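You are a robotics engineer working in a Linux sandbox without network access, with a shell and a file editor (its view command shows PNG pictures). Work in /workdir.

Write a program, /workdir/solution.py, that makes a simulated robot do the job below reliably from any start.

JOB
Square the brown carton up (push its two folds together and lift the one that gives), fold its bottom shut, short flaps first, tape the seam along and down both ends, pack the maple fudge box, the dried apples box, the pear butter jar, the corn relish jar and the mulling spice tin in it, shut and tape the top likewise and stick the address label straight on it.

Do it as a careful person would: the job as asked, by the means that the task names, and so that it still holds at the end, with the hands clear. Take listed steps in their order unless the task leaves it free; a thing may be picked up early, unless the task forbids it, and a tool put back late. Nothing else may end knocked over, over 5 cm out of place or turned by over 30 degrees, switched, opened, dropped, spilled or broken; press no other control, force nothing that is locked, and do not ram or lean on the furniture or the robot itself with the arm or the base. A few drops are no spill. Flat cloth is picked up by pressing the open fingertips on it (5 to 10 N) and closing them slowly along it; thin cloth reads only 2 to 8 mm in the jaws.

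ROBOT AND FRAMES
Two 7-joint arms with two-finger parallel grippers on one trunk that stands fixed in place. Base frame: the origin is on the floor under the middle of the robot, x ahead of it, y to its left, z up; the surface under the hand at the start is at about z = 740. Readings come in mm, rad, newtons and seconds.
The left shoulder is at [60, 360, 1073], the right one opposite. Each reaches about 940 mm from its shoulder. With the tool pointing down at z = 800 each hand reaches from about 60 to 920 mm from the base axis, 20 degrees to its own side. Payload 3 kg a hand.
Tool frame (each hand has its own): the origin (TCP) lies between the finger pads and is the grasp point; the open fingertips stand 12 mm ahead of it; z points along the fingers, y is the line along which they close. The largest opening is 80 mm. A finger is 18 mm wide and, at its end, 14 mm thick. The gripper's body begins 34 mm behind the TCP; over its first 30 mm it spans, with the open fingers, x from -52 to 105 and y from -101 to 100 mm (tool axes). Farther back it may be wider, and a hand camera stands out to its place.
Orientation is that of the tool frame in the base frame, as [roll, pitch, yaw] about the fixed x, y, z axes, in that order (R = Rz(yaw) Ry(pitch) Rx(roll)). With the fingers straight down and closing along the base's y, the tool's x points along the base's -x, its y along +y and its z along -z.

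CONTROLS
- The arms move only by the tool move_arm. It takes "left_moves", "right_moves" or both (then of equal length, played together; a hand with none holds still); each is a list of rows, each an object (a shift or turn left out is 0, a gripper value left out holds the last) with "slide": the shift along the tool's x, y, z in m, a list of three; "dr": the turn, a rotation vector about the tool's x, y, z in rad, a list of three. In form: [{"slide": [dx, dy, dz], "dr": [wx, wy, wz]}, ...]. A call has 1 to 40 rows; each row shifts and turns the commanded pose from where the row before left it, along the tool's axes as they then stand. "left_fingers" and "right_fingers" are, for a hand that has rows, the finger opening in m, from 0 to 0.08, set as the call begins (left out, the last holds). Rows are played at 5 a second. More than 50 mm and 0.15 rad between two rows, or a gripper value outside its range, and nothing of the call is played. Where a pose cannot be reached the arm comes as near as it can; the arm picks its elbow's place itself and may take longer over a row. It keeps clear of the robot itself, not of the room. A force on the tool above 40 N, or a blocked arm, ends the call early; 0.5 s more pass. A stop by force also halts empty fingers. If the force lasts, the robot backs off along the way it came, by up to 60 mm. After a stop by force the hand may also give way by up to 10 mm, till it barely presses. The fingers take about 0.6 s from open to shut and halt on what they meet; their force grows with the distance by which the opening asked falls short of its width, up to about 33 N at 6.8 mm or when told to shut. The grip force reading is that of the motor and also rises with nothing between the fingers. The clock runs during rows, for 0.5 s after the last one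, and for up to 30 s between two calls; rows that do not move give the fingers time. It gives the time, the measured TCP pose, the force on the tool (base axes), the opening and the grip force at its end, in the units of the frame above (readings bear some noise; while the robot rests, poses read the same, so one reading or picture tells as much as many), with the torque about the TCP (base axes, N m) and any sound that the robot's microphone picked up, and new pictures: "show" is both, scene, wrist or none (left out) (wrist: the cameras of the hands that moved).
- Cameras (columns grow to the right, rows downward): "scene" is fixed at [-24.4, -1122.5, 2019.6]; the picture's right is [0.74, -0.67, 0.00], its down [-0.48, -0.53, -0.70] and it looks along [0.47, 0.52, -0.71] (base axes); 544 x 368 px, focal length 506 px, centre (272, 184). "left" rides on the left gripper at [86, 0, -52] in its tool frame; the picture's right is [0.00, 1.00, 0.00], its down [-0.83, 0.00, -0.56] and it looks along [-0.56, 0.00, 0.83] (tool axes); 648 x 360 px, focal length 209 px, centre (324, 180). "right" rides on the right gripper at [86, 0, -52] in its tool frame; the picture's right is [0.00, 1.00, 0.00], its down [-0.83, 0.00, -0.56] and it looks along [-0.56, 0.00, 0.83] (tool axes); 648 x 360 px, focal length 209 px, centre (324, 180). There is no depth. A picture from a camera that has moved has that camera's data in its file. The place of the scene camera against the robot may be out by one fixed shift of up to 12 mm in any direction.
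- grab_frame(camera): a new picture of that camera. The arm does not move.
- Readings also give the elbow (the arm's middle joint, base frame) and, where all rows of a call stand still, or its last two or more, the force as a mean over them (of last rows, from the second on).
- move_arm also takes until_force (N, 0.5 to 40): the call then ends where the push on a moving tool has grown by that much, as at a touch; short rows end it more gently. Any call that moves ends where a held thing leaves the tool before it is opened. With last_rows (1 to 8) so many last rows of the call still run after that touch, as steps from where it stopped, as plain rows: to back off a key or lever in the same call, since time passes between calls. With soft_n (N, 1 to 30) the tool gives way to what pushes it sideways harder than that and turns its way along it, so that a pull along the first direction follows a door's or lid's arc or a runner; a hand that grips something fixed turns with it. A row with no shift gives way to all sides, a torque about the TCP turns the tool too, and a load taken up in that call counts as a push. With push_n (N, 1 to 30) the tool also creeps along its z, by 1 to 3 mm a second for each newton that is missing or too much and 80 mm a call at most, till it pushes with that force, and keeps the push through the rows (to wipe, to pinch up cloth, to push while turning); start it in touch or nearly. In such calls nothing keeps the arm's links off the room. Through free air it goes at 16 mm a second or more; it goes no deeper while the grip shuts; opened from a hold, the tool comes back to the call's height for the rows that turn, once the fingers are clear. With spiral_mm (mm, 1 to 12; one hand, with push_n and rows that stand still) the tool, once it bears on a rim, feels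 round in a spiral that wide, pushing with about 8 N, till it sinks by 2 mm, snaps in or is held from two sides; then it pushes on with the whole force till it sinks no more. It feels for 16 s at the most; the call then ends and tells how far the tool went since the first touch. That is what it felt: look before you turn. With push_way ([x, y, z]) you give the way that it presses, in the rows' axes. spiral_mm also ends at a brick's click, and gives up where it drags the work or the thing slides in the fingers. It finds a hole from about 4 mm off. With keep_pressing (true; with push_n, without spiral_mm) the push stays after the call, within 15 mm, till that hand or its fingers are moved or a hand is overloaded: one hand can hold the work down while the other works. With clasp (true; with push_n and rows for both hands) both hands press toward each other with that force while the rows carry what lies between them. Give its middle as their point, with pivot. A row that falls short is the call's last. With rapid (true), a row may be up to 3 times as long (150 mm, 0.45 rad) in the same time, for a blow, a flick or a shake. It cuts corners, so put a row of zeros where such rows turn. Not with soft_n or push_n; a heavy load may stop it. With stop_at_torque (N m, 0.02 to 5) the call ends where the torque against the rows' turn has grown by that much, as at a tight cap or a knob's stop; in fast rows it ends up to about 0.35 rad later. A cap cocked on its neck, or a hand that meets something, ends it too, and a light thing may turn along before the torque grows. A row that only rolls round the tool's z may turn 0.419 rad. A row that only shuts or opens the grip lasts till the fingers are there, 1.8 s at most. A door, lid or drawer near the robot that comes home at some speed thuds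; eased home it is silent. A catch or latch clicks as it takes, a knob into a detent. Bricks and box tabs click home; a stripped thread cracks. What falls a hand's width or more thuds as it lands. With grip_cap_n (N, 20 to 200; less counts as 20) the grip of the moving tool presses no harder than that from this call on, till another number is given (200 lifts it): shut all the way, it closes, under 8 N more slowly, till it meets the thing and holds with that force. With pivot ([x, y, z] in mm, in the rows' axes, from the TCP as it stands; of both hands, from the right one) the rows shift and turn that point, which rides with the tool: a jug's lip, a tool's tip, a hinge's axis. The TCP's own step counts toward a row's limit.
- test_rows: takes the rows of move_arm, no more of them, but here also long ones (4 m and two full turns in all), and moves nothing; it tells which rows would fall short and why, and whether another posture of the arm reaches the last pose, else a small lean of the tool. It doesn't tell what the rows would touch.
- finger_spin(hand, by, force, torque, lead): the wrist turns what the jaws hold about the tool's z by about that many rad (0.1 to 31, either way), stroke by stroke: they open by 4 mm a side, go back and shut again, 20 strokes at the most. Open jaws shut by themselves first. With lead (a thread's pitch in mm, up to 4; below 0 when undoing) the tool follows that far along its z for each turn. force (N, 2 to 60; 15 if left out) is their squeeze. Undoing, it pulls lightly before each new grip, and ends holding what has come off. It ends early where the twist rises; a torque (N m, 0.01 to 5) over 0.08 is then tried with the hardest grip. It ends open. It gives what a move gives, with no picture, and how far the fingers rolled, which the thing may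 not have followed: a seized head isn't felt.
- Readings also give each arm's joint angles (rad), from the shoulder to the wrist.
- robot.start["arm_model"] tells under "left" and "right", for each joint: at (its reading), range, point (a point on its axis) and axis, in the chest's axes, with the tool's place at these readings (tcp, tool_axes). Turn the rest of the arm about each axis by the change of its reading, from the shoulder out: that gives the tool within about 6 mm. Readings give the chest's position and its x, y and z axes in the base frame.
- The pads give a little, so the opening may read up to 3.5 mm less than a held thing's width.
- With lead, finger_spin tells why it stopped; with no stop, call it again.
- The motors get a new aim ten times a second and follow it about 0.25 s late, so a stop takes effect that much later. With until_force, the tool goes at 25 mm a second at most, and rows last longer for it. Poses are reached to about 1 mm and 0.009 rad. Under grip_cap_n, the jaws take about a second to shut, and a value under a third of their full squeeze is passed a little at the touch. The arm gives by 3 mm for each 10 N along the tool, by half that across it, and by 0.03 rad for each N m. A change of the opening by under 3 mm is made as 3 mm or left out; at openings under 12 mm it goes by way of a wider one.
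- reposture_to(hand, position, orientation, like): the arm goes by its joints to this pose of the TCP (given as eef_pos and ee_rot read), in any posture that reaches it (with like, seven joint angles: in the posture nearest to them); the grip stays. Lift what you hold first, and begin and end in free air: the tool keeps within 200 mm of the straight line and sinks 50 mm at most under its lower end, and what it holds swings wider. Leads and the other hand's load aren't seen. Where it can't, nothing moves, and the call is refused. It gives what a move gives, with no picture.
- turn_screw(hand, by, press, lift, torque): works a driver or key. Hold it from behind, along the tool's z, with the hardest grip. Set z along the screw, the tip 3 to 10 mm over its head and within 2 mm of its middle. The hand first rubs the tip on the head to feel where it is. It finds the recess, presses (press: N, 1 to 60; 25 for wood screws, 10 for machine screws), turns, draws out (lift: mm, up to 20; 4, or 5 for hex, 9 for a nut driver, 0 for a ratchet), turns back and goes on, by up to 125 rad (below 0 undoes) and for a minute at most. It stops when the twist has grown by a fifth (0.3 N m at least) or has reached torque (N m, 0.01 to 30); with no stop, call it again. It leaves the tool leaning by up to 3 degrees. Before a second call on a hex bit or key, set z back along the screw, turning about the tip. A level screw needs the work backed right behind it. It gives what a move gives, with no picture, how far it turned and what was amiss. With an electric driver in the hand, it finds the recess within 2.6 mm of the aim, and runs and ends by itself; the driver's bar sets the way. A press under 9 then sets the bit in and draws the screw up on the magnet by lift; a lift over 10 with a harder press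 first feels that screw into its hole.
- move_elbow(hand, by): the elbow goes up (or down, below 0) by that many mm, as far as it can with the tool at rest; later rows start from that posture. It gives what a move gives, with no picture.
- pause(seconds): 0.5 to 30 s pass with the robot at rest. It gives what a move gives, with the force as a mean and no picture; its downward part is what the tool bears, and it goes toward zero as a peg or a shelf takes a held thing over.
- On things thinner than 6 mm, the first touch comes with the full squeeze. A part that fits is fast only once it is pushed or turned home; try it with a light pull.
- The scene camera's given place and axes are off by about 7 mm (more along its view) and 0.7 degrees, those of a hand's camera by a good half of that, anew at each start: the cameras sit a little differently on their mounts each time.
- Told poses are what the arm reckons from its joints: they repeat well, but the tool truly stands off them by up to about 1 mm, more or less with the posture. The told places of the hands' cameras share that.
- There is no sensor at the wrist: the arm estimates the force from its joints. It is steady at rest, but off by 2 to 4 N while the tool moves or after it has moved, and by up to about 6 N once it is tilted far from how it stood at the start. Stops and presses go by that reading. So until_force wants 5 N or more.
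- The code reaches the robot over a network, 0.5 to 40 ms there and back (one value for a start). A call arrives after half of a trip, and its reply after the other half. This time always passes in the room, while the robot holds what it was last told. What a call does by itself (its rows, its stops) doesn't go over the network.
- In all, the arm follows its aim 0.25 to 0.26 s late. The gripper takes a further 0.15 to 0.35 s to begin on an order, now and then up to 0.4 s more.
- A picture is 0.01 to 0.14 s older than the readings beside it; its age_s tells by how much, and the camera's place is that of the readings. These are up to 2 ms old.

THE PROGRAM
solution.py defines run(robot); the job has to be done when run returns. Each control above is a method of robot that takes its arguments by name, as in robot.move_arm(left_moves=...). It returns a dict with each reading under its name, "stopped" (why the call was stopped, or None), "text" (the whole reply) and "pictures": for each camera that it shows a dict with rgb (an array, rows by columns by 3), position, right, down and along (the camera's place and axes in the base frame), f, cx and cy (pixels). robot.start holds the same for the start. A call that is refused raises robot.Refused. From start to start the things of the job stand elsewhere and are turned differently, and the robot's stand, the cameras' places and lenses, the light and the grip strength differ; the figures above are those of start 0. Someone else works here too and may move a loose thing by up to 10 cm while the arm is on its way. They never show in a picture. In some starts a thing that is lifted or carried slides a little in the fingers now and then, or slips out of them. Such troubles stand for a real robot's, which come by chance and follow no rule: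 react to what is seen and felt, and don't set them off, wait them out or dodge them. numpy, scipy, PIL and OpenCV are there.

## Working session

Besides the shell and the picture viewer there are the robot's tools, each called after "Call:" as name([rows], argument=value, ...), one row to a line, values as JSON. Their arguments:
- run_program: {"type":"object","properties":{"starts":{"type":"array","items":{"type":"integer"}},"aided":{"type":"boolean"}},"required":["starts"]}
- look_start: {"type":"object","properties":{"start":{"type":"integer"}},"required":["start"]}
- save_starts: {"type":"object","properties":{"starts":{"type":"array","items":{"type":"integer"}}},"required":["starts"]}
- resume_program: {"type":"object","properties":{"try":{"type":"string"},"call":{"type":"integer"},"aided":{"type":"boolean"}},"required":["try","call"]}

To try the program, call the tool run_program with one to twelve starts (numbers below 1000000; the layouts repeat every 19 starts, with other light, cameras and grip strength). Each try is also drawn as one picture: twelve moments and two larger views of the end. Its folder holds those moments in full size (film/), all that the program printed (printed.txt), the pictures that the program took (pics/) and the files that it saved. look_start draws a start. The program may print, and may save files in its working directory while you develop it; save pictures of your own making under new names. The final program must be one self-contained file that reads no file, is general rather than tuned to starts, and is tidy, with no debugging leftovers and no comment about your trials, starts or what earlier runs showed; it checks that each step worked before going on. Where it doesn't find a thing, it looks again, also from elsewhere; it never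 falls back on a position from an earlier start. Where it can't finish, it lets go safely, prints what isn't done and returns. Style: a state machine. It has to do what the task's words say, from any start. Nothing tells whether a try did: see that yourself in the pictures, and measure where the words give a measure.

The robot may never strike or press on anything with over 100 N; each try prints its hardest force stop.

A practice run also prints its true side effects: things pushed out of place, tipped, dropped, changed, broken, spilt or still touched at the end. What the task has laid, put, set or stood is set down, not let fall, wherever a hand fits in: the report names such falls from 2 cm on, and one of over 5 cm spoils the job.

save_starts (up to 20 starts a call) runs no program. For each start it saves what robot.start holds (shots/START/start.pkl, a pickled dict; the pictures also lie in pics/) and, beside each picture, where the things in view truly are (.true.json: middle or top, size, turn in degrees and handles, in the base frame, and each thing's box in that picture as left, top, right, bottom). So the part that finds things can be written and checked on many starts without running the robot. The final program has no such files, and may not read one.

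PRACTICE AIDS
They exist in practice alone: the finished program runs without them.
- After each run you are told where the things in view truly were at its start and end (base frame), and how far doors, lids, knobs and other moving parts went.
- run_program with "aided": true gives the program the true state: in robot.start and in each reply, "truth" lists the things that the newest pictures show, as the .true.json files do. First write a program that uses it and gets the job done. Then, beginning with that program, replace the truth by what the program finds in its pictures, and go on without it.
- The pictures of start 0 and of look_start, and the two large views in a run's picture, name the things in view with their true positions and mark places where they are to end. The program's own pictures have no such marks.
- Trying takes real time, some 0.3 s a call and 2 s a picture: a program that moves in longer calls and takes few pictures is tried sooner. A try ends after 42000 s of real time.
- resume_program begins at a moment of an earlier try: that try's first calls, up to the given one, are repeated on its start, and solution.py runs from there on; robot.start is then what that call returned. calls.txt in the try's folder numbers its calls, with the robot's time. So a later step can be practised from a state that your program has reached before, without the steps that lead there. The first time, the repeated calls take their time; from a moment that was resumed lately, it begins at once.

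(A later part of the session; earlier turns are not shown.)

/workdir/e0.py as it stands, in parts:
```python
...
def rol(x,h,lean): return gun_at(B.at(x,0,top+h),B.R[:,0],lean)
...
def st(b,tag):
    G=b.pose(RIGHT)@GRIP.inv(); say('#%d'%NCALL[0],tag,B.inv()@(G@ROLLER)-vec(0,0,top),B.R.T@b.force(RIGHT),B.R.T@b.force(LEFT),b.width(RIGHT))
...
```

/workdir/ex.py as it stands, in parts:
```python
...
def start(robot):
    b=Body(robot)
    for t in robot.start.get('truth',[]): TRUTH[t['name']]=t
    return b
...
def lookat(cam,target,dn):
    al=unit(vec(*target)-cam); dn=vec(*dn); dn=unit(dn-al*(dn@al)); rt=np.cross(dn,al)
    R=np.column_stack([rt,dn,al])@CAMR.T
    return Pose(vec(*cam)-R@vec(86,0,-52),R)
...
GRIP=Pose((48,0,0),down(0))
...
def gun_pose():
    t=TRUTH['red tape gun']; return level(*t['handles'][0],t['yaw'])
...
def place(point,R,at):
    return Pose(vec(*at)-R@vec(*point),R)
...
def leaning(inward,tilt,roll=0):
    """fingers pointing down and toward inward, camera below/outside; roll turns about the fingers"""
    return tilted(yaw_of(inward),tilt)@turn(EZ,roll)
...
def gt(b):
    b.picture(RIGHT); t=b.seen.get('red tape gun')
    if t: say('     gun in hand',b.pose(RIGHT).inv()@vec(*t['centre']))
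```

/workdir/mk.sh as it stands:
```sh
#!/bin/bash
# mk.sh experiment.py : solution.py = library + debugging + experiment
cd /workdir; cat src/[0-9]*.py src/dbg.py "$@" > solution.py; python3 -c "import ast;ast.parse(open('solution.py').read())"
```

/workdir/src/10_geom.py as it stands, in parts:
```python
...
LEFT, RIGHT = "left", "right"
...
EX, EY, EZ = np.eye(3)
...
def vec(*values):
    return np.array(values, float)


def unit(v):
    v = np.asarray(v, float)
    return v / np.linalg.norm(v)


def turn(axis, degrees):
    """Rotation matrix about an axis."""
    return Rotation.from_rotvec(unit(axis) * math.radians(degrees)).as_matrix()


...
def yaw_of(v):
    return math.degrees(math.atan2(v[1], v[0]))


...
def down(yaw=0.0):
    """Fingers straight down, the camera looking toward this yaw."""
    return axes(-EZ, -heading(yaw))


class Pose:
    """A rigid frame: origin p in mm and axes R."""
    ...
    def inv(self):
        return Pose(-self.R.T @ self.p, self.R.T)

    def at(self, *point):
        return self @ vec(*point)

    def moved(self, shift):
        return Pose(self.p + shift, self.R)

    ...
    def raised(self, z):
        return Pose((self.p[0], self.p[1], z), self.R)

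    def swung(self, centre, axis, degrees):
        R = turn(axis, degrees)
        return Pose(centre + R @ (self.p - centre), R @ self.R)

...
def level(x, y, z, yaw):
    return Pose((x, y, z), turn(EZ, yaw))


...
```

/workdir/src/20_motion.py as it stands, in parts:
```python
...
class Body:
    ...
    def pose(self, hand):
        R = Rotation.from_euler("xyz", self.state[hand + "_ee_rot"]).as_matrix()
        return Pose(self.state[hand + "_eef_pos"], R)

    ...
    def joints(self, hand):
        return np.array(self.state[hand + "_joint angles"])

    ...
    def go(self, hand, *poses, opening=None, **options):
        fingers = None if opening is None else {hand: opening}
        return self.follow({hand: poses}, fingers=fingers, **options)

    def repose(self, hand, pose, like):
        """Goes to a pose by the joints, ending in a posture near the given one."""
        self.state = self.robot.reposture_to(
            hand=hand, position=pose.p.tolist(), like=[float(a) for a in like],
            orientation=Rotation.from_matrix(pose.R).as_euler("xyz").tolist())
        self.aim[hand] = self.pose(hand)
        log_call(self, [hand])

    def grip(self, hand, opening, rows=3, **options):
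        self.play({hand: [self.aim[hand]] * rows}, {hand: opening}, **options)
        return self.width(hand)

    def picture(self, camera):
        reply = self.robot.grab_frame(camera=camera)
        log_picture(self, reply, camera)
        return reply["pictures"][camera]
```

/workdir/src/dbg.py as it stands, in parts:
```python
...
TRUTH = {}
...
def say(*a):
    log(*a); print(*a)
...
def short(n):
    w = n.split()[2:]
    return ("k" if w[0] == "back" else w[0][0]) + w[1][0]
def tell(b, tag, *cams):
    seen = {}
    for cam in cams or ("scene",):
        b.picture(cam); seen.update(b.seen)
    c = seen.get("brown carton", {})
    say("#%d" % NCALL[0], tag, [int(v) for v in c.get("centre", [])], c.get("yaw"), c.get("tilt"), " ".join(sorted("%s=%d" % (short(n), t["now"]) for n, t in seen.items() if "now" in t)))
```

View /workdir/runs/043_start9/film.png

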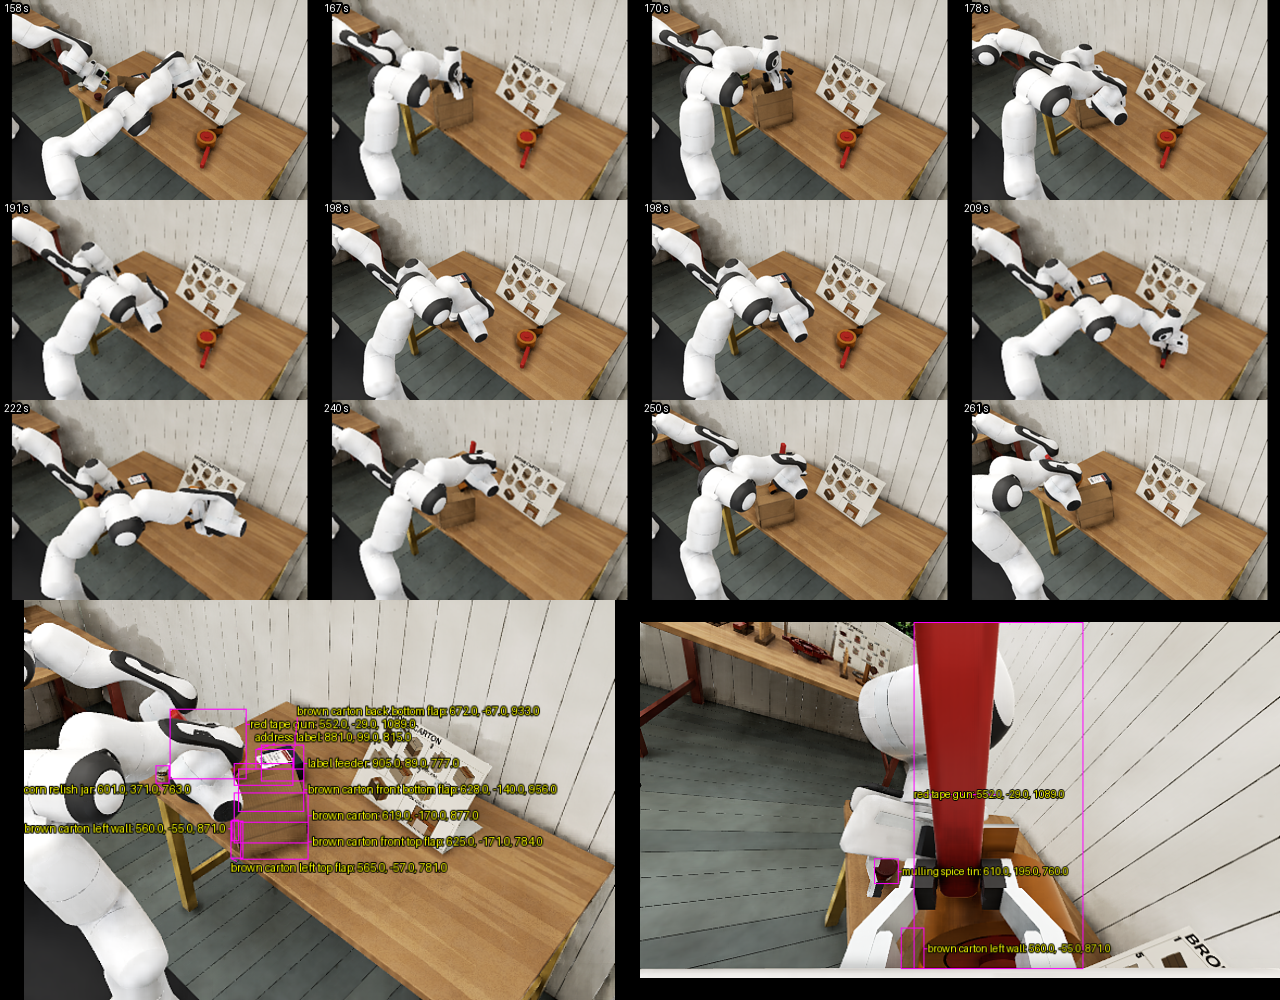

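```bash
cd /workdir; cat runs/043_start9/log.txt | tail -30 | cut -c1-220; ls runs/043_start9/pics | tail; cat strip.py
```

```text
  #22 t=203 R[ 600 -520 1001] e[0. 0. 0.]/0.0 F[ 0.6 -0.4 -1.2] w70.4 
  #23 t=204 R[ 649 -600 1000] e[-0.7  0.  -0.3]/0.1 F[0.  0.7 0.9] w55.3 
  #24 picture right
  #25 t=206 R[ 729 -607  820] e[ 0.1  0.7 -0.1]/0.4 F[-1.  -2.6  0. ] w55.3 
  #26 t=208 R[ 729 -608  769] e[ 0.1 -0.   0.2]/0.4 F[-1.1 -0.8 -0.1] w55.3 
  #27 t=209 R[ 729 -608  769] e[ 0.3  0.1 -0.2]/0.1 F[-0.6  0.1  1.4] w21.9 
  #28 t=211 R[ 730 -607  791] e[0.9 0.5 1.4]/0.5 F[-2.  0. -1.] w25.3 
  #29 t=213 R[ 728 -607  849] e[-0.4  0.9 -0.9]/0.2 F[-1.8 -1.2 -3.4] w21.8 
  #30 t=218 R[ 649 -520 1060] e[-1.2  0.3 -0.3]/0.3 F[ 0.2 -0.8 -6.2] w21.8 
  #31 t=222 R[ 650 -520 1061] e[-0.5  0.1  0.6]/0.2 F[-1.7  0.2 -5.7] w21.8 
  #32 t=229 R[ 868 -202 1034] e[ 0.3 -0.4  1. ]/0.2 F[-1.4 -0.2 -4.1] w21.8 
  #33 picture right
     gun in hand [-43.1  17.8  24.3]
  #34 t=231 R[ 850 -196 1034] e[ 1.4 -2.7  1.3]/1.6 F[ 5.8 -4.1 -3.9] w23.1 
#34 wall [-125.7    0.8  -56.3] [-7.   1.3 -3.9] [ 2.3 -1.5 19.2] 23.1
  #35 t=240 R[ 772 -157 1118] e[-0.8  0.   1.3]/0.5 F[ 1.1 -0.5 -2.1] w21.8 
  #36 t=244 R[ 718 -132 1118] e[-0.  -0.5  1.1]/0.5 F[-0.8 -2.1 -2.3] w21.8 
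#36 half [-8.9 -0.3 13.5] [-0.2  2.2 -2.3] [ 1.4 -1.1 18.1] 21.8
  #37 t=245 L[574 -73 964] e[-0.9 -0.1  0.2]/0.3 F[2.  1.3 0.9] w80.1 
  #38 t=247 L[555 123 965] e[-0.5 -0.2  1.2]/0.3 F[ 2.2 -1.3  0.3] w80.1 
  #39 t=250 L[576  52 943] e[-0.4  0.2  0.7]/0.3 F[ 2.6 -0.4  0.6] w80.1 
  #40 picture left
  #41 picture scene
#41 away [628, -172, 871] -26.0 90 fb=88 ft=0 kb=89 kt=1 kw=92 lt=0 lw=87 rw=87
  #42 t=259 R[ 542  -50 1126] e[ 0.5 -0.5  3.5]/0.9 F[0.1 0.4 5.5] w21.8 
  #43 t=261 R[ 509  -34 1119] e[ 0.9 -0.6  2.2]/0.4 F[1.2 0.6 1.8] w21.8 
#43 end [96.6 -1.2 12.3] [-0.8 -1.1  1.8] [-1.8 -0.3  0.8] 21.8
  #44 picture left
#44  [619, -170, 877] -26.0 90 fb=52 kb=90 kt=1 kw=92 lt=0 lw=87 rw=87
[ -8.1 -13.4  33.5 145.7 133.   61.3   9.1]
171_right.json
171_right.png
182_right.json
182_right.png
190_left.json
190_left.png
191_scene.json
191_scene.png
194_left.json
194_left.png
#!/usr/bin/env python3
# strip.py run cam n scale cols [crop] [rot]
import sys,glob
from PIL import Image
run,cam,n,sc,cols=sys.argv[1],sys.argv[2],sys.argv[3],float(sys.argv[4]),int(sys.argv[5])
d=sorted(glob.glob(f'/workdir/runs/{run}*'))[-1]
fs=sorted(glob.glob(f'{d}/pics/*{cam}.png'),key=lambda f:(int(f.split('/')[-1].split('_')[0]),f))
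if ':' in n: a,b=n.split(':'); fs=fs[int(a) if a else None:int(b) if b else None]
elif ',' in n: fs=[fs[int(k)] for k in n.split(',') if k]
else: fs=fs[-int(n):]
ims=[]
from PIL import ImageDraw
for f in fs:
    im=Image.open(f).convert('RGB')
    if len(sys.argv)>6 and sys.argv[6]!='-': im=im.crop(tuple(map(int,sys.argv[6].split(','))))
    if len(sys.argv)>7: im=im.rotate(180)
    im=im.resize((int(im.width*sc),int(im.height*sc)),Image.LANCZOS); ImageDraw.Draw(im).text((3,3),f.split('/')[-1][:-4],fill=(0,0,255)); ims.append(im)
w=max(i.width for i in ims); h=max(i.height for i in ims)
W=Image.new('RGB',(w*min(cols,len(ims)),h*((len(ims)+cols-1)//cols)))
for j,i in enumerate(ims): W.paste(i,((j%cols)*w,(j//cols)*h))
W.save('/workdir/v/a.png'); print(W.size)
```

```bash
cd /workdir; python3 strip.py 043 left 2 1.0 2; grep -n "rip" runs/041*/log.txt | cut -c1-200; cat runs/041*/printed.txt | cut -c1-200; cat runs/040*/printed.txt | cut -c1-200
```

```text
(1296, 360)
7:  #4 t=231 R[ 776 -299 1030] e[ 0.3 -2.   0.3]/1.1 F[ 3.8 -5.5 -3.6] w21.9 heard: rip
11:  #6 t=235 R[ 775 -299 1078] e[ 0.  -2.2  0.2]/1.0 F[ 1.6 -3.7 -7.6] w21.9 heard: rip, rip
15:  #8 t=237 R[ 766 -285 1100] e[-0.  -0.8  0.6]/0.2 F[ 0.6 -2.9 -4.8] w21.9 heard: rip
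23:  #12 t=243 R[ 728 -230 1120] e[-0.6  0.3  2.6]/0.9 F[ 0.2 -3.7  3.8] w21.9 heard: rip
25:  #13 t=245 R[ 710 -205 1119] e[-0.6  0.5  2.4]/1.0 F[-0.1 -2.2  2.7] w21.9 heard: rip
27:  #14 t=248 R[ 688 -172 1119] e[-0.   0.2  2.5]/0.9 F[ 0.4 -2.   1.6] w21.9 heard: rip
#1 before [-134.2    0.   -50.7] [ 0.9  0.5 -5. ] [ 0.3  0.8 17.8] 21.9
#2 -124 [-123.8    0.6  -51.6] [-0.9  0.5 -4.2] [ 1.1  0.8 18.2] 21.9
#3 -121 [-122.7    0.8  -52. ] [-3.3  1.1 -3.8] [ 1.1  0.7 17.9] 21.9
   rip
#4 -118 [-122.9    1.5  -53.8] [-6.7  0.  -3.6] [ 1.1  1.1 17.9] 21.9
#5 up [-122.6    1.4  -31.7] [-6.3  1.3 -6.5] [ 0.9  0.7 17.9] 21.9
  #6 t=235 R[ 775 -299 1078] e[ 0.  -2.2  0.2]/1.0 F[ 1.6 -3.7 -7.6] w21.9 heard: rip, rip
#6 up [-122.3    2.2   -5.5] [-3.9  0.8 -7.6] [ 1.   0.7 17.7] 21.9
     gun in hand [-46.1  17.4  -0.3]
   rip
#8 (-116, 8, -20) [-116.7   -0.1    8.5] [-2.7  1.2 -4.8] [ 0.9  0.4 17.9] 21.9
#9 (-108, 16, -15) [-106.6   -0.1   16.5] [-1.1  1.2 -6.2] [ 0.6  0.3 17.6] 21.9
#10 (-97, 16, -10) [-95.9  -0.1  16.9] [-2.2  1.7 -5. ] [ 0.4  0.4 17.7] 21.9
#11 (-90, 14, -10) [-87.6  -0.3  15.7] [-2.9  1.6 -2. ] [ 0.2  0.3 17.6] 21.9
   rip
#12 (-80, 12, -10) [-76.8  -0.1  15.6] [-3.1  2.   3.8] [ 0.1  0.2 17.6] 21.9
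   rip
#13 (-50, 12, -10) [-46.2   0.1  15.5] [-1.7  1.3  2.7] [ 0.8  0.2 17.8] 21.9
   rip
#14 (-10, 12, -10) [-6.9 -0.2 15.6] [-1.9  0.8  1.6] [-0.   0.3 17.4] 21.9
     gun in hand [-46.9  17.7   0.1]
  #16 scene []
  #17 left []
#18  [583, -153, 871] -55.0 90 fb=90 kb=90 kw=92 lb=89 lt=0 lw=87 rb=89 rw=87
#1 before [-135.9   -0.5  -52. ] [ 1.5  0.4 -4.7] [ 1.7  1.2 18.6] 21.9
#2 -122 [-123.4    0.   -52.1] [-1.4 -0.  -4.6] [ 1.   0.7 18. ] 21.9
  #3 t=231 R[ 804 -338  983] e[ 1.1 -2.4 -0.1]/0.9 F[ 3.8 -3.7 -3.5] w21.9 heard: rip
#3 -119 [-123.3    0.   -54.5] [-5.2 -1.  -3.5] [ 1.4  0.8 18. ] 21.9
#4 -117 [-123.3    0.1  -54.5] [-7.  -0.1 -3.6] [ 1.2  0.8 17.8] 21.9
  #5 t=235 R[ 803 -337 1011] e[ 1.3 -2.5  0.5]/1.0 F[ 1.9 -3.5 -6.4] w22.3 heard: rip
#5 up [-121.7    0.7  -27.2] [-4.   0.5 -6.4] [ 1.7  1.  18.5] 22.3
  #6 t=237 R[ 802 -337 1035] e[ 0.9 -2.7 -0.2]/0.9 F[ 1.  -4.4 -6.1] w22.3 heard: rip
#6 up [-121.4    1.1   -2.6] [-4.2  1.7 -6.1] [ 2.   0.8 18.2] 22.3
  #7 scene []
  #8 t=244 R[ 765 -284 1098] e[ 2.8 -6.2  6.2]/1.8 F[  6.4 -14.3   6.4] w23.0 heard: rip
#8 corner [-106.4   -0.3   13. ] [-15.4   3.    6.4] [ 2.4 -0.7 17.6] 23.0
  #9 t=248 R[ 721 -222 1108] e[ 1.5 -4.5 -0.2]/1.8 F[ 4.5 -8.  -6.3] w29.2 heard: rip
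#9 top [-59.9   1.6   7.4] [-9.1  0.9 -6.3] [ 3.7 -0.  18.3] 29.2
#10 top [-25.3   1.4   6. ] [-11.   -0.1  -5. ] [ 6.1  0.5 18.4] 34.7
  #11 scene []
  #12 left []
#13  [583, -151, 872] -55.0 90 fb=90 ft=-1 kb=90 kw=92 lb=90 lt=0 lw=88 rb=90 rt=0 rw=88
```

View /workdir/v/a.png

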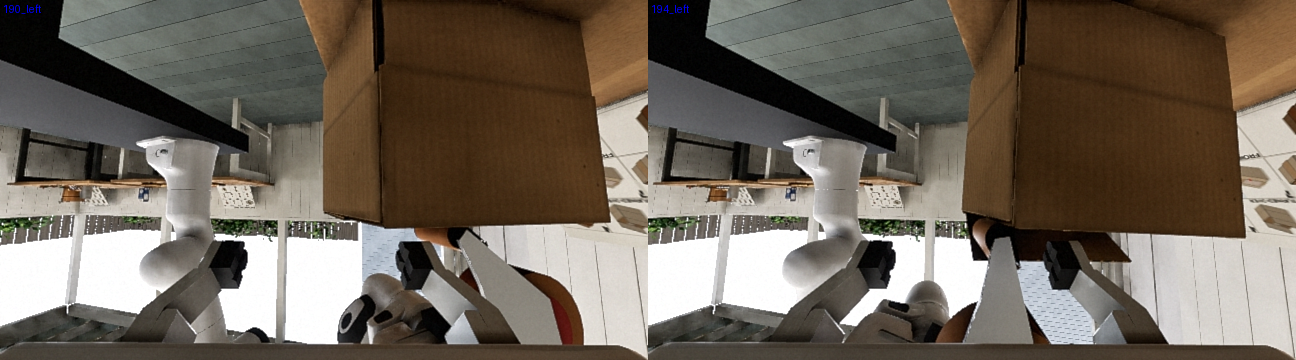

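```bash
cd /workdir; ls runs/039*/pics runs/041*/pics | tail -40; python3 - <<'E'
from PIL import Image
import glob
a=Image.open('runs/043_start9/pics/182_right.png').convert('RGB')
fs=sorted(glob.glob('runs/039*/pics/*right.png')); b=Image.open(fs[-1]).convert('RGB'); print(fs[-1])
W=Image.new('RGB',(1296,360)); W.paste(a,(0,0)); W.paste(b,(648,0)); W.save('v/a.png')
E
cat runs/039*/log.txt | cut -c1-200
```

```text
runs/039_start9/pics:
185_scene.json
185_scene.png
190_right.json
190_right.png
202_right.json
202_right.png
203_scene.json
203_scene.png
204_left.json
204_left.png

runs/041_start9/pics:
207_left.json
207_left.png
214_right.json
214_right.png
223_right.json
223_right.png
224_scene.json
224_scene.png
225_left.json
225_left.png
226_scene.json
226_scene.png
runs/039_start9/pics/202_right.png
  #1 t=193 L[604 -67 944] e[0.1 0.4 4.1]/0.2 F[-1.5  1.  18.5] w79.1 
[-1.5  1.  18.5]
  #2 t=195 R[ 564 -322 1033] e[-0.2  0.3  0.5]/0.3 F[-1.5  0.8 -2.4] w70.0 
  #3 t=199 R[ 600 -520 1000] e[0. 0. 0.]/0.0 F[-1.7  1.5  0.2] w70.0 
  #4 t=200 R[ 649 -600 1000] e[-0.8  0.3 -0.2]/0.2 F[-3.2  0.5  0.2] w55.1 
  #5 picture right
[ 684. -625.  769.] 21.0
  #6 t=202 R[ 728 -607  820] e[-0.9  0.4 -0.3]/0.2 F[-1.8 -1.3 -0.3] w55.1 
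  #7 t=203 R[ 728 -608  769] e[-0.9 -0.2  0.1]/0.1 F[ 1.3 -0.2  0.1] w55.1 
  #8 t=205 R[ 728 -608  769] e[-1.1 -0.7  0. ]/0.0 F[0.8 0.2 2.2] w21.9 
  #9 t=207 R[ 728 -608  789] e[-0.8  0.2 -1. ]/0.4 F[-0.8 -2.4 -4.9] w21.9 
  #10 t=209 R[ 728 -608  849] e[-0.9  0.2 -0.7]/0.4 F[ 0.  -1.6 -4. ] w21.9 
  #11 t=213 R[ 649 -520 1060] e[-1.4  0.4 -0.1]/0.4 F[-0.6 -1.1 -3.8] w21.9 
  #12 t=218 R[ 649 -520 1060] e[-0.7  0.5  0.3]/0.3 F[-1.5  0.7 -5. ] w21.9 
  #13 t=226 R[ 812 -350 1044] e[-0.6  0.2 -0.2]/0.1 F[-0.8 -2.5 -4.3] w21.9 
  #14 t=227 R[ 800 -334 1021] e[-0.6  0.2 -0.8]/0.1 F[ 0.5 -1.3 -3.8] w21.9 
  #15 picture right
#15 gun ([796.0, -327.0, 972.0], 125.0, 90, [[814.0, -353.0, 1062.0]]) (array([-46.6,  17.6,   0. ]), array([47.2, -0.1,  0.1])) 21.9 ['red tape gun']
  #16 picture scene
  #17 picture left
#17 ready [583, -153, 871] -55.0 90 fb=90 ft=0 kb=90 kw=92 lb=89 lt=0 lw=87 rt=0 rw=87
```

View /workdir/v/a.png

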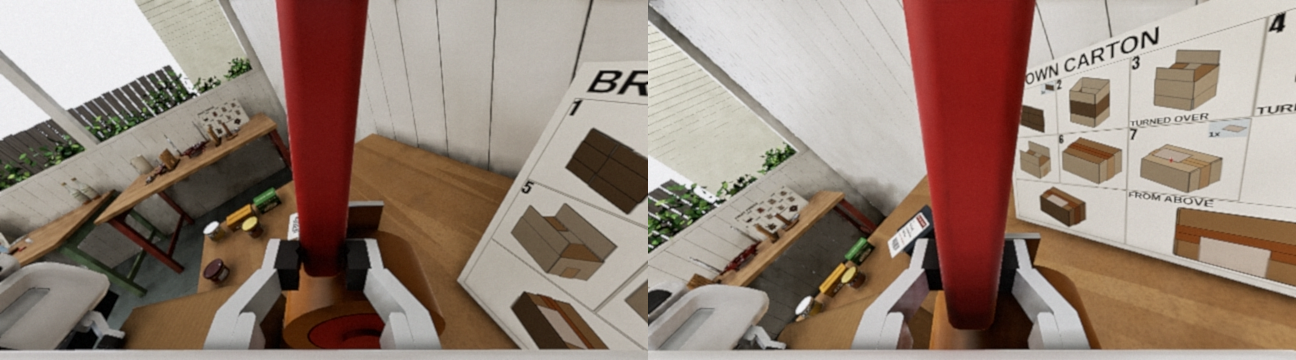

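```bash
cd /workdir; cat >> e0.py <<'E'
def true_B(b,end='bottom'):
    global B
    P={short(n):vec(*t['pivot']) for n,t in TRUTH.items() if 'pivot' in t and 'flap' in n}
    e=end[0]; k,f=P['k'+e],P['f'+e]
    y=unit(f-k); x=turn(EZ,-90+2.3)@y; c=(k+f)/2
    if 'l'+e in P and 'r'+e in P and abs(yaw_of(P['l'+e]-P['r'+e])-yaw_of(x))<5: x=unit(P['l'+e]-P['r'+e])
    B=level(c[0],c[1],740,yaw_of(x)); say('B',B.p,B.yaw)
def hold2(h,x=60,y=-62,tilt=55): return place((9,0,12),leaning(B.R[:,1],tilt),B.at(x,y,top+h))
def pick_gun(b):
    b.go(RIGHT,Pose((650,-600,1000),down(0)),opening=55); b.picture(RIGHT)
    for k in range(3):
        G=gun_pose(); g=G@GRIP
        b.go(RIGHT,g.raised(820),opening=55); b.go(RIGHT,g,step=15); b.grip(RIGHT,0)
        b.go(RIGHT,g.raised(790),step=4); b.go(RIGHT,g.raised(800),step=8)
        b.picture(RIGHT); c=b.pose(RIGHT).inv()@vec(*b.seen['red tape gun']['centre']); say('in hand',c)
        if abs(c[2])<4: break
        b.go(RIGHT,g,step=6); b.grip(RIGHT,55); b.go(RIGHT,g.raised(850)); b.picture(RIGHT)
    p1=Pose((650,-520,1060),down(0))
    b.go(RIGHT,g.raised(850),p1,step=14,swing=3)
    p2=p1.swung(p1.p,EX,75); b.go(RIGHT,p2,swing=4)
    b.go(RIGHT,rol(-190,30,-15),rol(-140,-55,-22),swing=4,step=16); gt(b)
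E
cat > e1.py <<'E'
def run(robot):
    b=start(robot); L=-22
    b.aim[LEFT]=b.aim[LEFT].moved(vec(0,0,-4)); b.go(LEFT,b.aim[LEFT].moved(vec(0,0,-0.1)))
    tell(b,'','scene',LEFT); true_B(b)
    b.go(RIGHT,b.aim[RIGHT].moved(vec(0,-80,120)))
    b.repose(RIGHT,Pose((600,-520,1000),down(0)),np.radians([-10,0,0,130,0,50,-10]))
    pick_gun(b)
    b.go(RIGHT,rol(-128,-55,L),rol(-119,-55,L),step=3); st(b,'wall')
    b.go(RIGHT,*[rol(*p) for p in ((-119,-4,L),(-116,8,-20),(-108,15,-15),(-99,14,-10),(-90,12,-10),(-10,12,-10))],step=4,swing=3); st(b,'half')
    b.go(LEFT,b.aim[LEFT].moved(vec(0,0,30)+B.R[:,0]*20),step=8)
    b.go(LEFT,b.aim[LEFT].moved(B.R[:,0]*60-B.R[:,1]*130),opening=20)
    b.go(LEFT,hold2(40,y=-110),hold2(12)); b.go(LEFT,hold2(-6),step=4); tell(b,'hold2',LEFT,'scene')
    b.go(RIGHT,rol(40,11,0),rol(80,10,15),rol(98,10,28),step=5,swing=3); st(b,'end'); say(np.degrees(b.joints(RIGHT)))
E
./mk.sh ex.py e0.py e1.py
```

```text
(no output)
```

Call:
resume_program(try="043_start9", call=131, aided=true)

```text
start 9: the program ran to its end; ended at 264 s after 28 calls; force stops 0; side effects: parcel back bottom is still touched; parcel gun is still touched; picture: runs/044_start9/film.png
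truly, at the start (base frame, mm): brown carton middle [727.0, -182.0, 742.0], turned -106.0 degrees; maple fudge box middle [707.0, 4.0, 758.0], turned 53.0 degrees; brown carton inside top [680.0, -169.0, 818.0], turned -106.0 degrees; dried apples box middle [704.0, 121.0, 762.0], turned 91.0 degrees; pear butter jar middle [726.0, 271.0, 763.0], turned 123.0 degrees; corn relish jar middle [620.0, 98.0, 763.0], turned -109.0 degrees; mulling spice tin middle [610.0, 195.0, 760.0], turned 166.0 degrees; address label middle [881.0, 99.0, 815.0], turned -112.0 degrees; brown carton back bottom flap middle [596.0, -301.0, 751.0], turned to 0.0 degrees (shut 90.0, open 0.0); brown carton back wall middle [687.0, -327.0, 751.0], turned to 178.0 degrees (shut 90.0, open 0.0); brown carton front bottom flap middle [637.0, -157.0, 742.0], turned to 0.0 degrees (shut 90.0, open 0.0); brown carton back top flap middle [777.0, -352.0, 751.0], turned to 0.0 degrees (shut 90.0, open 0.0); brown carton left bottom flap middle [649.0, -129.0, 748.0], turned to 0.0 degrees (shut 90.0, open 0.0); brown carton left wall middle [735.0, -153.0, 748.0], turned to 2.0 degrees (shut 90.0, open 0.0); label feeder middle [905.0, 89.0, 777.0], turned -112.0 degrees; brown carton front top flap middle [818.0, -208.0, 742.0], turned to 0.0 degrees (shut 90.0, open 0.0)
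truly, at the end (base frame, mm): brown carton middle [626.0, -172.0, 871.0], turned -26.0 degrees; maple fudge box middle [690.0, 370.0, 758.0], turned 0.0 degrees; brown carton inside top [659.0, -103.0, 921.0], turned -26.0 degrees; dried apples box middle [790.0, 370.0, 762.0], turned 180.0 degrees; pear butter jar middle [726.0, 271.0, 763.0], turned 123.0 degrees; corn relish jar middle [601.0, 371.0, 763.0], turned -89.0 degrees; mulling spice tin middle [610.0, 195.0, 760.0], turned 166.0 degrees; address label middle [881.0, 99.0, 815.0], turned -112.0 degrees; brown carton back bottom flap middle [682.0, -71.0, 927.0], turned to 90.0 degrees (shut 90.0, open 0.0); red tape gun middle [560.0, -51.0, 1089.0], turned -25.0 degrees; brown carton left bottom flap middle [600.0, -75.0, 923.0], turned to 89.7 degrees (shut 90.0, open 0.0); brown carton back wall middle [699.0, -37.0, 871.0], turned to 92.5 degrees (shut 90.0, open 0.0); brown carton left wall middle [567.0, -57.0, 871.0], turned to 87.5 degrees (shut 90.0, open 0.0); brown carton front bottom flap middle [643.0, -137.0, 927.0], turned to 90.1 degrees (shut 90.0, open 0.0); brown carton right bottom flap middle [725.0, -133.0, 923.0], turned to 89.8 degrees (shut 90.0, open 0.0); brown carton left top flap middle [567.0, -57.0, 781.0], turned to -0.0 degrees (shut 90.0, open 0.0)
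truly, parts that move: brown carton back bottom flap turns from 90 (shut) to 0 (open) degrees: 0 at the start, -1.1 to 90 on the way, 90 at the end; brown carton back wall turns from 90 (shut) to 0 (open) degrees: 178 at the start, 90.8 to 178 on the way, 92.5 at the end; brown carton front bottom flap turns from 90 (shut) to 0 (open) degrees: 0 at the start, -0.4 to 90.1 on the way, 90.1 at the end; brown carton back top flap turns from 90 (shut) to 0 (open) degrees: 0 at the start, 0 to 0 on the way, 0 at the end; brown carton left bottom flap turns from 90 (shut) to 0 (open) degrees: 0 at the start, 0 to 91.4 on the way, 89.7 at the end; brown carton left wall turns from 90 (shut) to 0 (open) degrees: 2 at the start, 2 to 89.2 on the way, 87.5 at the end; brown carton front top flap turns from 90 (shut) to 0 (open) degrees: 0 at the start, -0.1 to 1.1 on the way, 1 at the end; brown carton right bottom flap turns from 90 (shut) to 0 (open) degrees: 53.3 at the start, 53.3 to 90.4 on the way, 89.8 at the end
#3  [631, -173, 871] -26.0 90 fb=88 ft=0 kb=90 kw=92 lb=89 lt=0 lw=87 rb=89 rw=87
B [ 667.5 -105.5  740. ] 153.91440022171858
in hand [-43.7  16.9   0.9]
     gun in hand [-43.3  17.1   0.9]
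#18 wall [-119.6   -0.7  -52.4] [-1.6  1.4 -4.2] [ 1.6 -1.3 18.6] 21.9
#20 half [-9.2 -0.8 14.6] [-0.5  1.7 -5.5] [ 1.2 -1.2 18.4] 21.9
   rip
#26 hold2 [626, -172, 871] -26.0 90 fb=87 ft=1 kb=90 kw=92 lt=0 lw=87 rw=87
  #27 t=261 R[ 561  -52 1126] e[0.7 0.4 3.3]/0.3 F[0.8 1.2 0.8] w21.9 heard: rip, rip, rip, rip, rip
   rip
#28 end [98.5 -1.5 12.6] [-0.8  0.6 -2.5] [-0.5 -0.7 25.8] 21.9
[ -8.8 -10.5  33.4 142.9 132.5  59.7   8.6]
```

```bash
cd /workdir; cat runs/044*/log.txt | cut -c1-200 | tail -32; python3 strip.py 044 left 1 1.0 1; cp v/a.png v/b.png; python3 strip.py 044 right 3 0.66 3
```

```text
  #4 t=200 R[ 624 -300 1063] e[-1.1 -0.2  0. ]/0.2 F[-3.5  1.7 -1.5] w70.4 
  #5 t=204 R[ 600 -520 1000] e[0. 0. 0.]/0.0 F[ 0.9  0.6 -0.2] w70.4 
  #6 t=205 R[ 650 -600 1000] e[ 0.  -0.1  0.3]/0.3 F[ 0.1  1.1 -0.8] w55.3 
  #7 picture right
  #8 t=207 R[ 730 -607  821] e[1.3 0.4 0.6]/0.5 F[-1.  -0.5  0.2] w55.3 
  #9 t=209 R[ 730 -608  769] e[ 1.  -0.1  0.4]/0.5 F[ 0.1 -1.2  1.5] w55.3 
  #10 t=210 R[ 730 -608  770] e[1.1 0.3 0.6]/0.3 F[ 0.4 -0.5  1.4] w21.9 
  #11 t=212 R[ 730 -608  790] e[1.2 0.2 0.5]/0.5 F[-2.3 -0.8 -4.4] w21.9 
  #12 t=213 R[ 729 -608  801] e[0.5 0.3 0.6]/0.4 F[-1.2 -0.7 -4.4] w21.9 
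  #13 picture right
in hand [-43.7  16.9   0.9]
  #14 t=218 R[ 649 -520 1060] e[-0.6  0.4 -0.1]/0.2 F[-0.7 -1.8 -4.8] w21.9 
  #15 t=222 R[ 650 -520 1061] e[-0.5  0.4  0.6]/0.6 F[-1.9 -0.6 -4.1] w21.9 
  #16 t=230 R[ 884 -211 1036] e[0.3 0.3 3.1]/0.2 F[-0.7  0.6 -2.6] w21.9 
  #17 picture right
     gun in hand [-43.3  17.1   0.9]
  #18 t=232 R[ 865 -202 1035] e[0.2 0.3 2.9]/0.2 F[ 0.8 -2.  -4.2] w21.9 
#18 wall [-119.6   -0.7  -52.4] [-1.6  1.4 -4.2] [ 1.6 -1.3 18.6] 21.9
  #19 t=240 R[ 788 -164 1120] e[-0.6  0.5  2.6]/0.3 F[-0.1 -1.4 -4. ] w21.9 
  #20 t=244 R[ 735 -138 1119] e[-0.2  0.4  2.5]/0.3 F[-0.3 -1.8 -5.5] w21.9 
#20 half [-9.2 -0.8 14.6] [-0.5  1.7 -5.5] [ 1.2 -1.2 18.4] 21.9
  #21 t=246 L[574 -74 964] e[ 0.7  0.8 -6.1]/0.7 F[ 0.9  0.8 -0.2] w80.1 heard: rip
  #22 t=247 L[577  70 966] e[ 0.5  1.  -4.1]/0.6 F[ 1.8 -1.1  1.4] w19.7 
  #23 t=251 L[644 -17 948] e[ 1.3  1.8 -4.9]/0.5 F[ 0.7  0.2 -0.1] w19.7 
  #24 t=253 L[645 -18 943] e[2.4 0.7 8.2]/0.1 F[ 1.5 -0.5 27.3] w19.7 
  #25 picture left
  #26 picture scene
#26 hold2 [626, -172, 871] -26.0 90 fb=87 ft=1 kb=90 kw=92 lt=0 lw=87 rw=87
  #27 t=261 R[ 561  -52 1126] e[0.7 0.4 3.3]/0.3 F[0.8 1.2 0.8] w21.9 heard: rip, rip, rip, rip, rip
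  #28 t=264 R[ 527  -36 1120] e[0.2 0.7 2.7]/0.3 F[ 0.5 -0.9 -2.5] w21.9 heard: rip
#28 end [98.5 -1.5 12.6] [-0.8  0.6 -2.5] [-0.5 -0.7 25.8] 21.9
[ -8.8 -10.5  33.4 142.9 132.5  59.7   8.6]
(648, 360)
(1281, 237)
```

View /workdir/v/a.png

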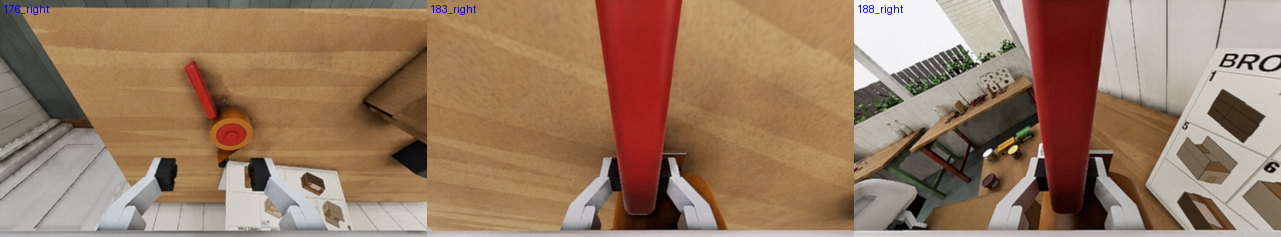

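```bash
cd /workdir; cat > e1.py <<'E'
def run(robot):
    global B
    b=start(robot); B=level(663,-104,740,154)
    b.aim[RIGHT]=b.aim[RIGHT].moved(vec(0,0,-1))
    b.go(RIGHT,*[rol(*p) for p in ((102,10,32),(110,7,38),(115,1,46),(117,-6,52))],step=3,swing=3); st(b,'corner')
    b.go(RIGHT,rol(116.5,-20,55),step=4); st(b,'w')
    b.go(RIGHT,rol(116.5,-62,55),step=4); st(b,'w'); b.picture(LEFT)
    for L in (45,38,32,27,22):
        b.go(RIGHT,rol(116.5,-62,L),swing=2); st(b,'tilt %d'%L)
    b.go(RIGHT,rol(150,-55,30),step=5); st(b,'off')
    b.go(RIGHT,rol(200,0,30),step=8); st(b,'off')
    b.go(LEFT,b.aim[LEFT].moved(vec(0,0,40)),step=8)
    b.go(RIGHT,rol(200,100,20),rol(0,100,0),rol(-150,100,0),step=20)
    b.go(LEFT,lookat(B.at(290,-110,290),B.at(100,0,150),(0,0,1))); tell(b,'away',LEFT,'scene')
E
./mk.sh ex.py e0.py e1.py
```

```text
(no output)
```

Call:
resume_program(try="044_start9", call=159, aided=true)

```text
start 9: the program ran to its end; ended at 299 s after 16 calls; force stops 0; side effects: parcel gun is still touched; picture: runs/045_start9/film.png
truly, at the start (base frame, mm): brown carton middle [727.0, -182.0, 742.0], turned -106.0 degrees; maple fudge box middle [707.0, 4.0, 758.0], turned 53.0 degrees; brown carton inside top [680.0, -169.0, 818.0], turned -106.0 degrees; dried apples box middle [704.0, 121.0, 762.0], turned 91.0 degrees; pear butter jar middle [726.0, 271.0, 763.0], turned 123.0 degrees; corn relish jar middle [620.0, 98.0, 763.0], turned -109.0 degrees; mulling spice tin middle [610.0, 195.0, 760.0], turned 166.0 degrees; address label middle [881.0, 99.0, 815.0], turned -112.0 degrees; brown carton back bottom flap middle [596.0, -301.0, 751.0], turned to 0.0 degrees (shut 90.0, open 0.0); brown carton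 back wall middle [687.0, -327.0, 751.0], turned to 178.0 degrees (shut 90.0, open 0.0); brown carton front bottom flap middle [637.0, -157.0, 742.0], turned to 0.0 degrees (shut 90.0, open 0.0); brown carton back top flap middle [777.0, -352.0, 751.0], turned to 0.0 degrees (shut 90.0, open 0.0); brown carton left bottom flap middle [649.0, -129.0, 748.0], turned to 0.0 degrees (shut 90.0, open 0.0); brown carton left wall middle [735.0, -153.0, 748.0], turned to 2.0 degrees (shut 90.0, open 0.0); label feeder middle [905.0, 89.0, 777.0], turned -112.0 degrees; brown carton front top flap middle [818.0, -208.0, 742.0], turned to 0.0 degrees (shut 90.0, open 0.0)
truly, at the end (base frame, mm): brown carton middle [627.0, -170.0, 871.0], turned -26.0 degrees; maple fudge box middle [690.0, 370.0, 758.0], turned 0.0 degrees; brown carton inside top [660.0, -101.0, 921.0], turned -26.0 degrees; dried apples box middle [790.0, 370.0, 762.0], turned 180.0 degrees; pear butter jar middle [726.0, 271.0, 763.0], turned 123.0 degrees; corn relish jar middle [601.0, 371.0, 763.0], turned -89.0 degrees; mulling spice tin middle [610.0, 195.0, 760.0], turned 166.0 degrees; address label middle [881.0, 99.0, 815.0], turned -112.0 degrees; red tape gun middle [845.0, -191.0, 1165.0], turned 62.0 degrees; brown carton left bottom flap middle [601.0, -73.0, 923.0], turned to 90.0 degrees (shut 90.0, open 0.0); brown carton left wall middle [567.0, -55.0, 871.0], turned to 87.5 degrees (shut 90.0, open 0.0); brown carton back bottom flap middle [683.0, -69.0, 927.0], turned to 90.3 degrees (shut 90.0, open 0.0); brown carton front bottom flap middle [643.0, -136.0, 927.0], turned to 90.3 degrees (shut 90.0, open 0.0); brown carton back wall middle [700.0, -35.0, 871.0], turned to 92.5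 degrees (shut 90.0, open 0.0); brown carton left top flap middle [567.0, -55.0, 782.0], turned to -0.0 degrees (shut 90.0, open 0.0); brown carton right bottom flap middle [726.0, -131.0, 923.0], turned to 90.0 degrees (shut 90.0, open 0.0)
truly, parts that move: brown carton back bottom flap turns from 90 (shut) to 0 (open) degrees: 0 at the start, 0 to 90.3 on the way, 90.3 at the end; brown carton back wall turns from 90 (shut) to 0 (open) degrees: 178 at the start, 92.5 to 178 on the way, 92.5 at the end; brown carton front bottom flap turns from 90 (shut) to 0 (open) degrees: 0 at the start, 0 to 90.4 on the way, 90.3 at the end; brown carton back top flap turns from 90 (shut) to 0 (open) degrees: 0 at the start, 0 to 2.1 on the way, 2.1 at the end; brown carton left bottom flap turns from 90 (shut) to 0 (open) degrees: 0 at the start, 0 to 90 on the way, 90 at the end; brown carton left wall turns from 90 (shut) to 0 (open) degrees: 2 at the start, 2 to 87.5 on the way, 87.5 at the end; brown carton front top flap turns from 90 (shut) to 0 (open) degrees: 0 at the start, -4.7 to 1.1 on the way, -0.6 at the end; brown carton left top flap turns from 90 (shut) to 0 (open) degrees: -0 at the start, -0 to -0 on the way, -0 at the end
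#1 corner [112.1  -0.3   2.2] [0.8 0.5 6.1] [-0.3 -0.7 26.3] 23.1
#2 w [111.7  -1.6 -11.6] [0.2 0.4 6.5] [-0.4 -0.8 26.5] 25.0
   rip
#3 w [108.6  -1.2 -49.1] [1.9 0.5 8.4] [-0.5 -0.4 26.1] 30.8
   rip
#5 tilt 45 [106.8  -2.  -49.4] [ 3.2 -0.6  7.6] [-0.  -0.4 26.8] 32.0
   rip
#6 tilt 38 [103.5  -1.8 -48.4] [ 4.4  0.3 11.4] [-0.  -0.2 27.5] 33.0
   rip
#7 tilt 32 [100.6  -1.7 -46.3] [ 4.7  0.  13.2] [-0.  -0.2 26.4] 33.8
#8 tilt 27 [ 97.9  -1.2 -45. ] [ 3.8  0.7 16.3] [-0.  -0.4 26. ] 34.9
   rip
#9 tilt 22 [ 94.8  -4.3 -44.4] [ 4.7  0.5 22.3] [ 0.  -0.3 25.7] 36.6
  #10 t=286 R[ 470  -10 1052] e[ 0.3 -0.2  2.3]/2.0 F[ 1.  -0.8  2.6] w36.7 heard: rip, rip
#10 off [143.4  -0.6 -50.4] [-1.2  0.3  2.6] [-0.3 -0.4 26.8] 36.7
  #11 t=288 R[ 426   12 1105] e[ 0.6 -0.3  0.3]/0.2 F[ 0.4 -0.8 -5.9] w21.9 heard: rip, snap
#11 off [198.9  -0.2   0.4] [-0.7  0.5 -5.9] [-1.5 -1.1 27.3] 21.9
#16 away [627, -170, 871] -26.0 90 fb=90 ft=0 kb=90 kt=2 kw=92 lb=90 lt=0 lw=87 rb=90 rw=87
```

```bash
cd /workdir; python3 strip.py 045 left 2 1.0 2 - r; cat runs/045*/log.txt | cut -c1-200 | tail -24
```

```text
(1296, 360)
#2 w [111.7  -1.6 -11.6] [0.2 0.4 6.5] [-0.4 -0.8 26.5] 25.0
  #3 t=276 R[ 438    6 1004] e[0.5 0.2 4.9]/3.3 F[-1.9  0.4  8.4] w30.8 heard: rip
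#3 w [108.6  -1.2 -49.1] [1.9 0.5 8.4] [-0.5 -0.4 26.1] 30.8
  #4 picture left
  #5 t=278 R[ 461   -4 1025] e[0.4 1.  5.2]/3.7 F[-2.6  1.9  7.6] w32.0 heard: rip
#5 tilt 45 [106.8  -2.  -49.4] [ 3.2 -0.6  7.6] [-0.  -0.4 26.8] 32.0
  #6 t=279 R[ 479  -13 1038] e[0.8 0.8 6.3]/4.4 F[-4.1  1.7 11.4] w33.0 heard: rip
#6 tilt 38 [103.5  -1.8 -48.4] [ 4.4  0.3 11.4] [-0.  -0.2 27.5] 33.0
  #7 t=281 R[ 495  -21 1049] e[0.4 0.9 8.4]/5.3 F[-4.2  2.  13.2] w33.8 heard: rip
#7 tilt 32 [100.6  -1.7 -46.3] [ 4.7  0.  13.2] [-0.  -0.2 26.4] 33.8
  #8 t=282 R[ 509  -28 1056] e[ 0.6  0.8 10.3]/5.9 F[-3.7  1.  16.3] w34.9 
#8 tilt 27 [ 97.9  -1.2 -45. ] [ 3.8  0.7 16.3] [-0.  -0.4 26. ] 34.9
  #9 t=283 R[ 523  -34 1062] e[ 0.6  2.1 11.5]/6.9 F[-4.4  1.6 22.3] w36.6 heard: rip
#9 tilt 22 [ 94.8  -4.3 -44.4] [ 4.7  0.5 22.3] [ 0.  -0.3 25.7] 36.6
  #10 t=286 R[ 470  -10 1052] e[ 0.3 -0.2  2.3]/2.0 F[ 1.  -0.8  2.6] w36.7 heard: rip, rip
#10 off [143.4  -0.6 -50.4] [-1.2  0.3  2.6] [-0.3 -0.4 26.8] 36.7
  #11 t=288 R[ 426   12 1105] e[ 0.6 -0.3  0.3]/0.2 F[ 0.4 -0.8 -5.9] w21.9 heard: rip, snap
#11 off [198.9  -0.2   0.4] [-0.7  0.5 -5.9] [-1.5 -1.1 27.3] 21.9
  #12 t=290 L[644 -18 970] e[ -1.5   0.1 -12.7]/0.6 F[ 2.2  0.6 -1.7] w19.7 
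  #13 t=296 R[ 828 -185 1215] e[ 0.8 -0.9  1.1]/0.3 F[-2.9  0.9 -4.9] w21.9 
  #14 t=299 L[ 505   39 1004] e[ -1.4  -0.3 -11.7]/0.7 F[ 2.2 -0.7  0.2] w19.7 
  #15 picture left
  #16 picture scene
#16 away [627, -170, 871] -26.0 90 fb=90 ft=0 kb=90 kt=2 kw=92 lb=90 lt=0 lw=87 rb=90 rw=87
```

View /workdir/v/a.png

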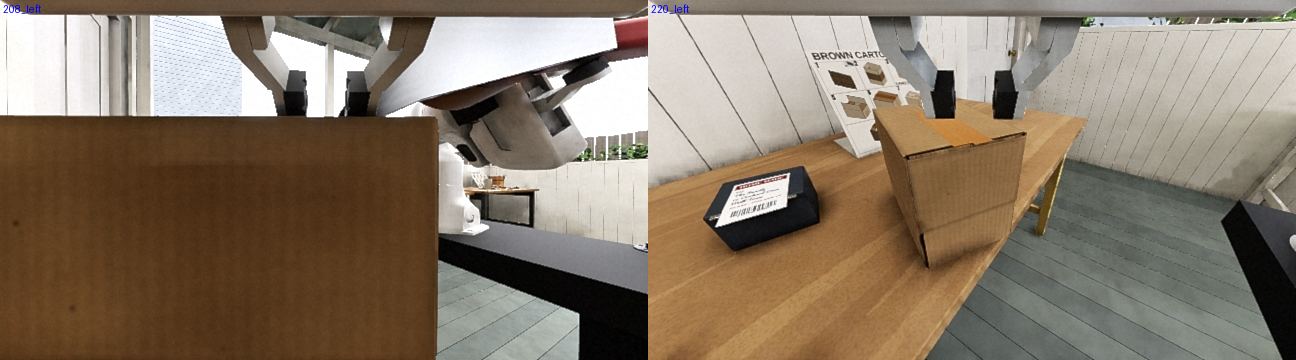

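```bash
cd /workdir; cat dev.py; ls runs/008*/pics runs/007*/pics | grep png | tr '\n' ' '
```

```text
import numpy as np, json, pickle, cv2, glob, os
from PIL import Image
A=np.array
def loadpic(path):
    d=json.load(open(path[:-4]+'.json'))
    for k in ('position','right','down','along'): d[k]=A(d[k],float)
    d['rgb']=A(Image.open(path).convert('RGB')); return d
def proj(c,P):
    d=A(P,float)-c['position']; z=d@c['along']
    return np.stack([c['cx']+c['f']*(d@c['right'])/z, c['cy']+c['f']*(d@c['down'])/z],-1)
def ray(c,u,v): return c['along']+(u-c['cx'])/c['f']*c['right']+(v-c['cy'])/c['f']*c['down']
def onz(c,u,v,z):
    r=ray(c,u,v); return c['position']+r*(z-c['position'][2])/r[2]
def topdown(c,z,x0,x1,y0,y1,res):
    """picture with x up and y to the left"""
    xs=np.arange(x1,x0,-res); ys=np.arange(y1,y0,-res)
    X,Y=np.meshgrid(xs,ys,indexing='ij'); P=np.stack([X,Y,np.full_like(X,z,dtype=float)],-1)
    uv=proj(c,P).astype(np.float32)-0.5
    ok=((P-c['position'])@c['along'])>1
    im=cv2.remap(c['rgb'],uv[...,0],uv[...,1],cv2.INTER_CUBIC); im[~ok]=0
    return im
def grid(im,x1,y1,res,step=100):
    im=im.copy()
    for x in range(-2000,2000,step):
        r=int((x1-x)/res)
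        if 0<=r<im.shape[0]: cv2.line(im,(0,r),(im.shape[1],r),(0,255,255),1); cv2.putText(im,str(x),(2,r-2),0,0.4,(0,0,255),1)
        c=int((y1-x)/res)
        if 0<=c<im.shape[1]: cv2.line(im,(c,0),(c,im.shape[0]),(0,255,255),1); cv2.putText(im,str(x),(c+2,12),0,0.4,(0,0,255),1)
    return im
def truth0(i):
    d={}
    for c in ['scene','right','left']:
        for t in json.load(open(f'shots/{i}/pics/000_{c}.true.json'))['things']: d[t['name']]=t
    return d
000_left.png 000_right.png 000_scene.png 024_scene.png 026_scene.png 028_scene.png 030_scene.png 032_scene.png 034_scene.png 036_scene.png 039_scene.png 041_scene.png 044_scene.png 025_right.png 032_right.png 035_right.png 038_right.png 041_right.png 043_left.png 046_left.png 
```

```bash
cd /workdir; python3 - <<'E'
from PIL import Image
ims=[Image.open(f).convert('RGB') for f in ['runs/008_start9/pics/043_left.png','runs/008_start9/pics/046_left.png']]
a=Image.open('runs/043_start9/pics/194_left.png').convert('RGB').rotate(180).crop((180,0,400,170)).resize((648,500),Image.LANCZOS)
b=Image.open('runs/043_start9/pics/190_left.png').convert('RGB').rotate(180).crop((60,0,280,170)).resize((648,500),Image.LANCZOS)
W=Image.new('RGB',(1296,860)); W.paste(ims[0],(0,0)); W.paste(ims[1],(648,0)); W.paste(a,(0,360)); W.paste(b,(648,360)); W.save('v/a.png')
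E
```

```text
(no output)
```

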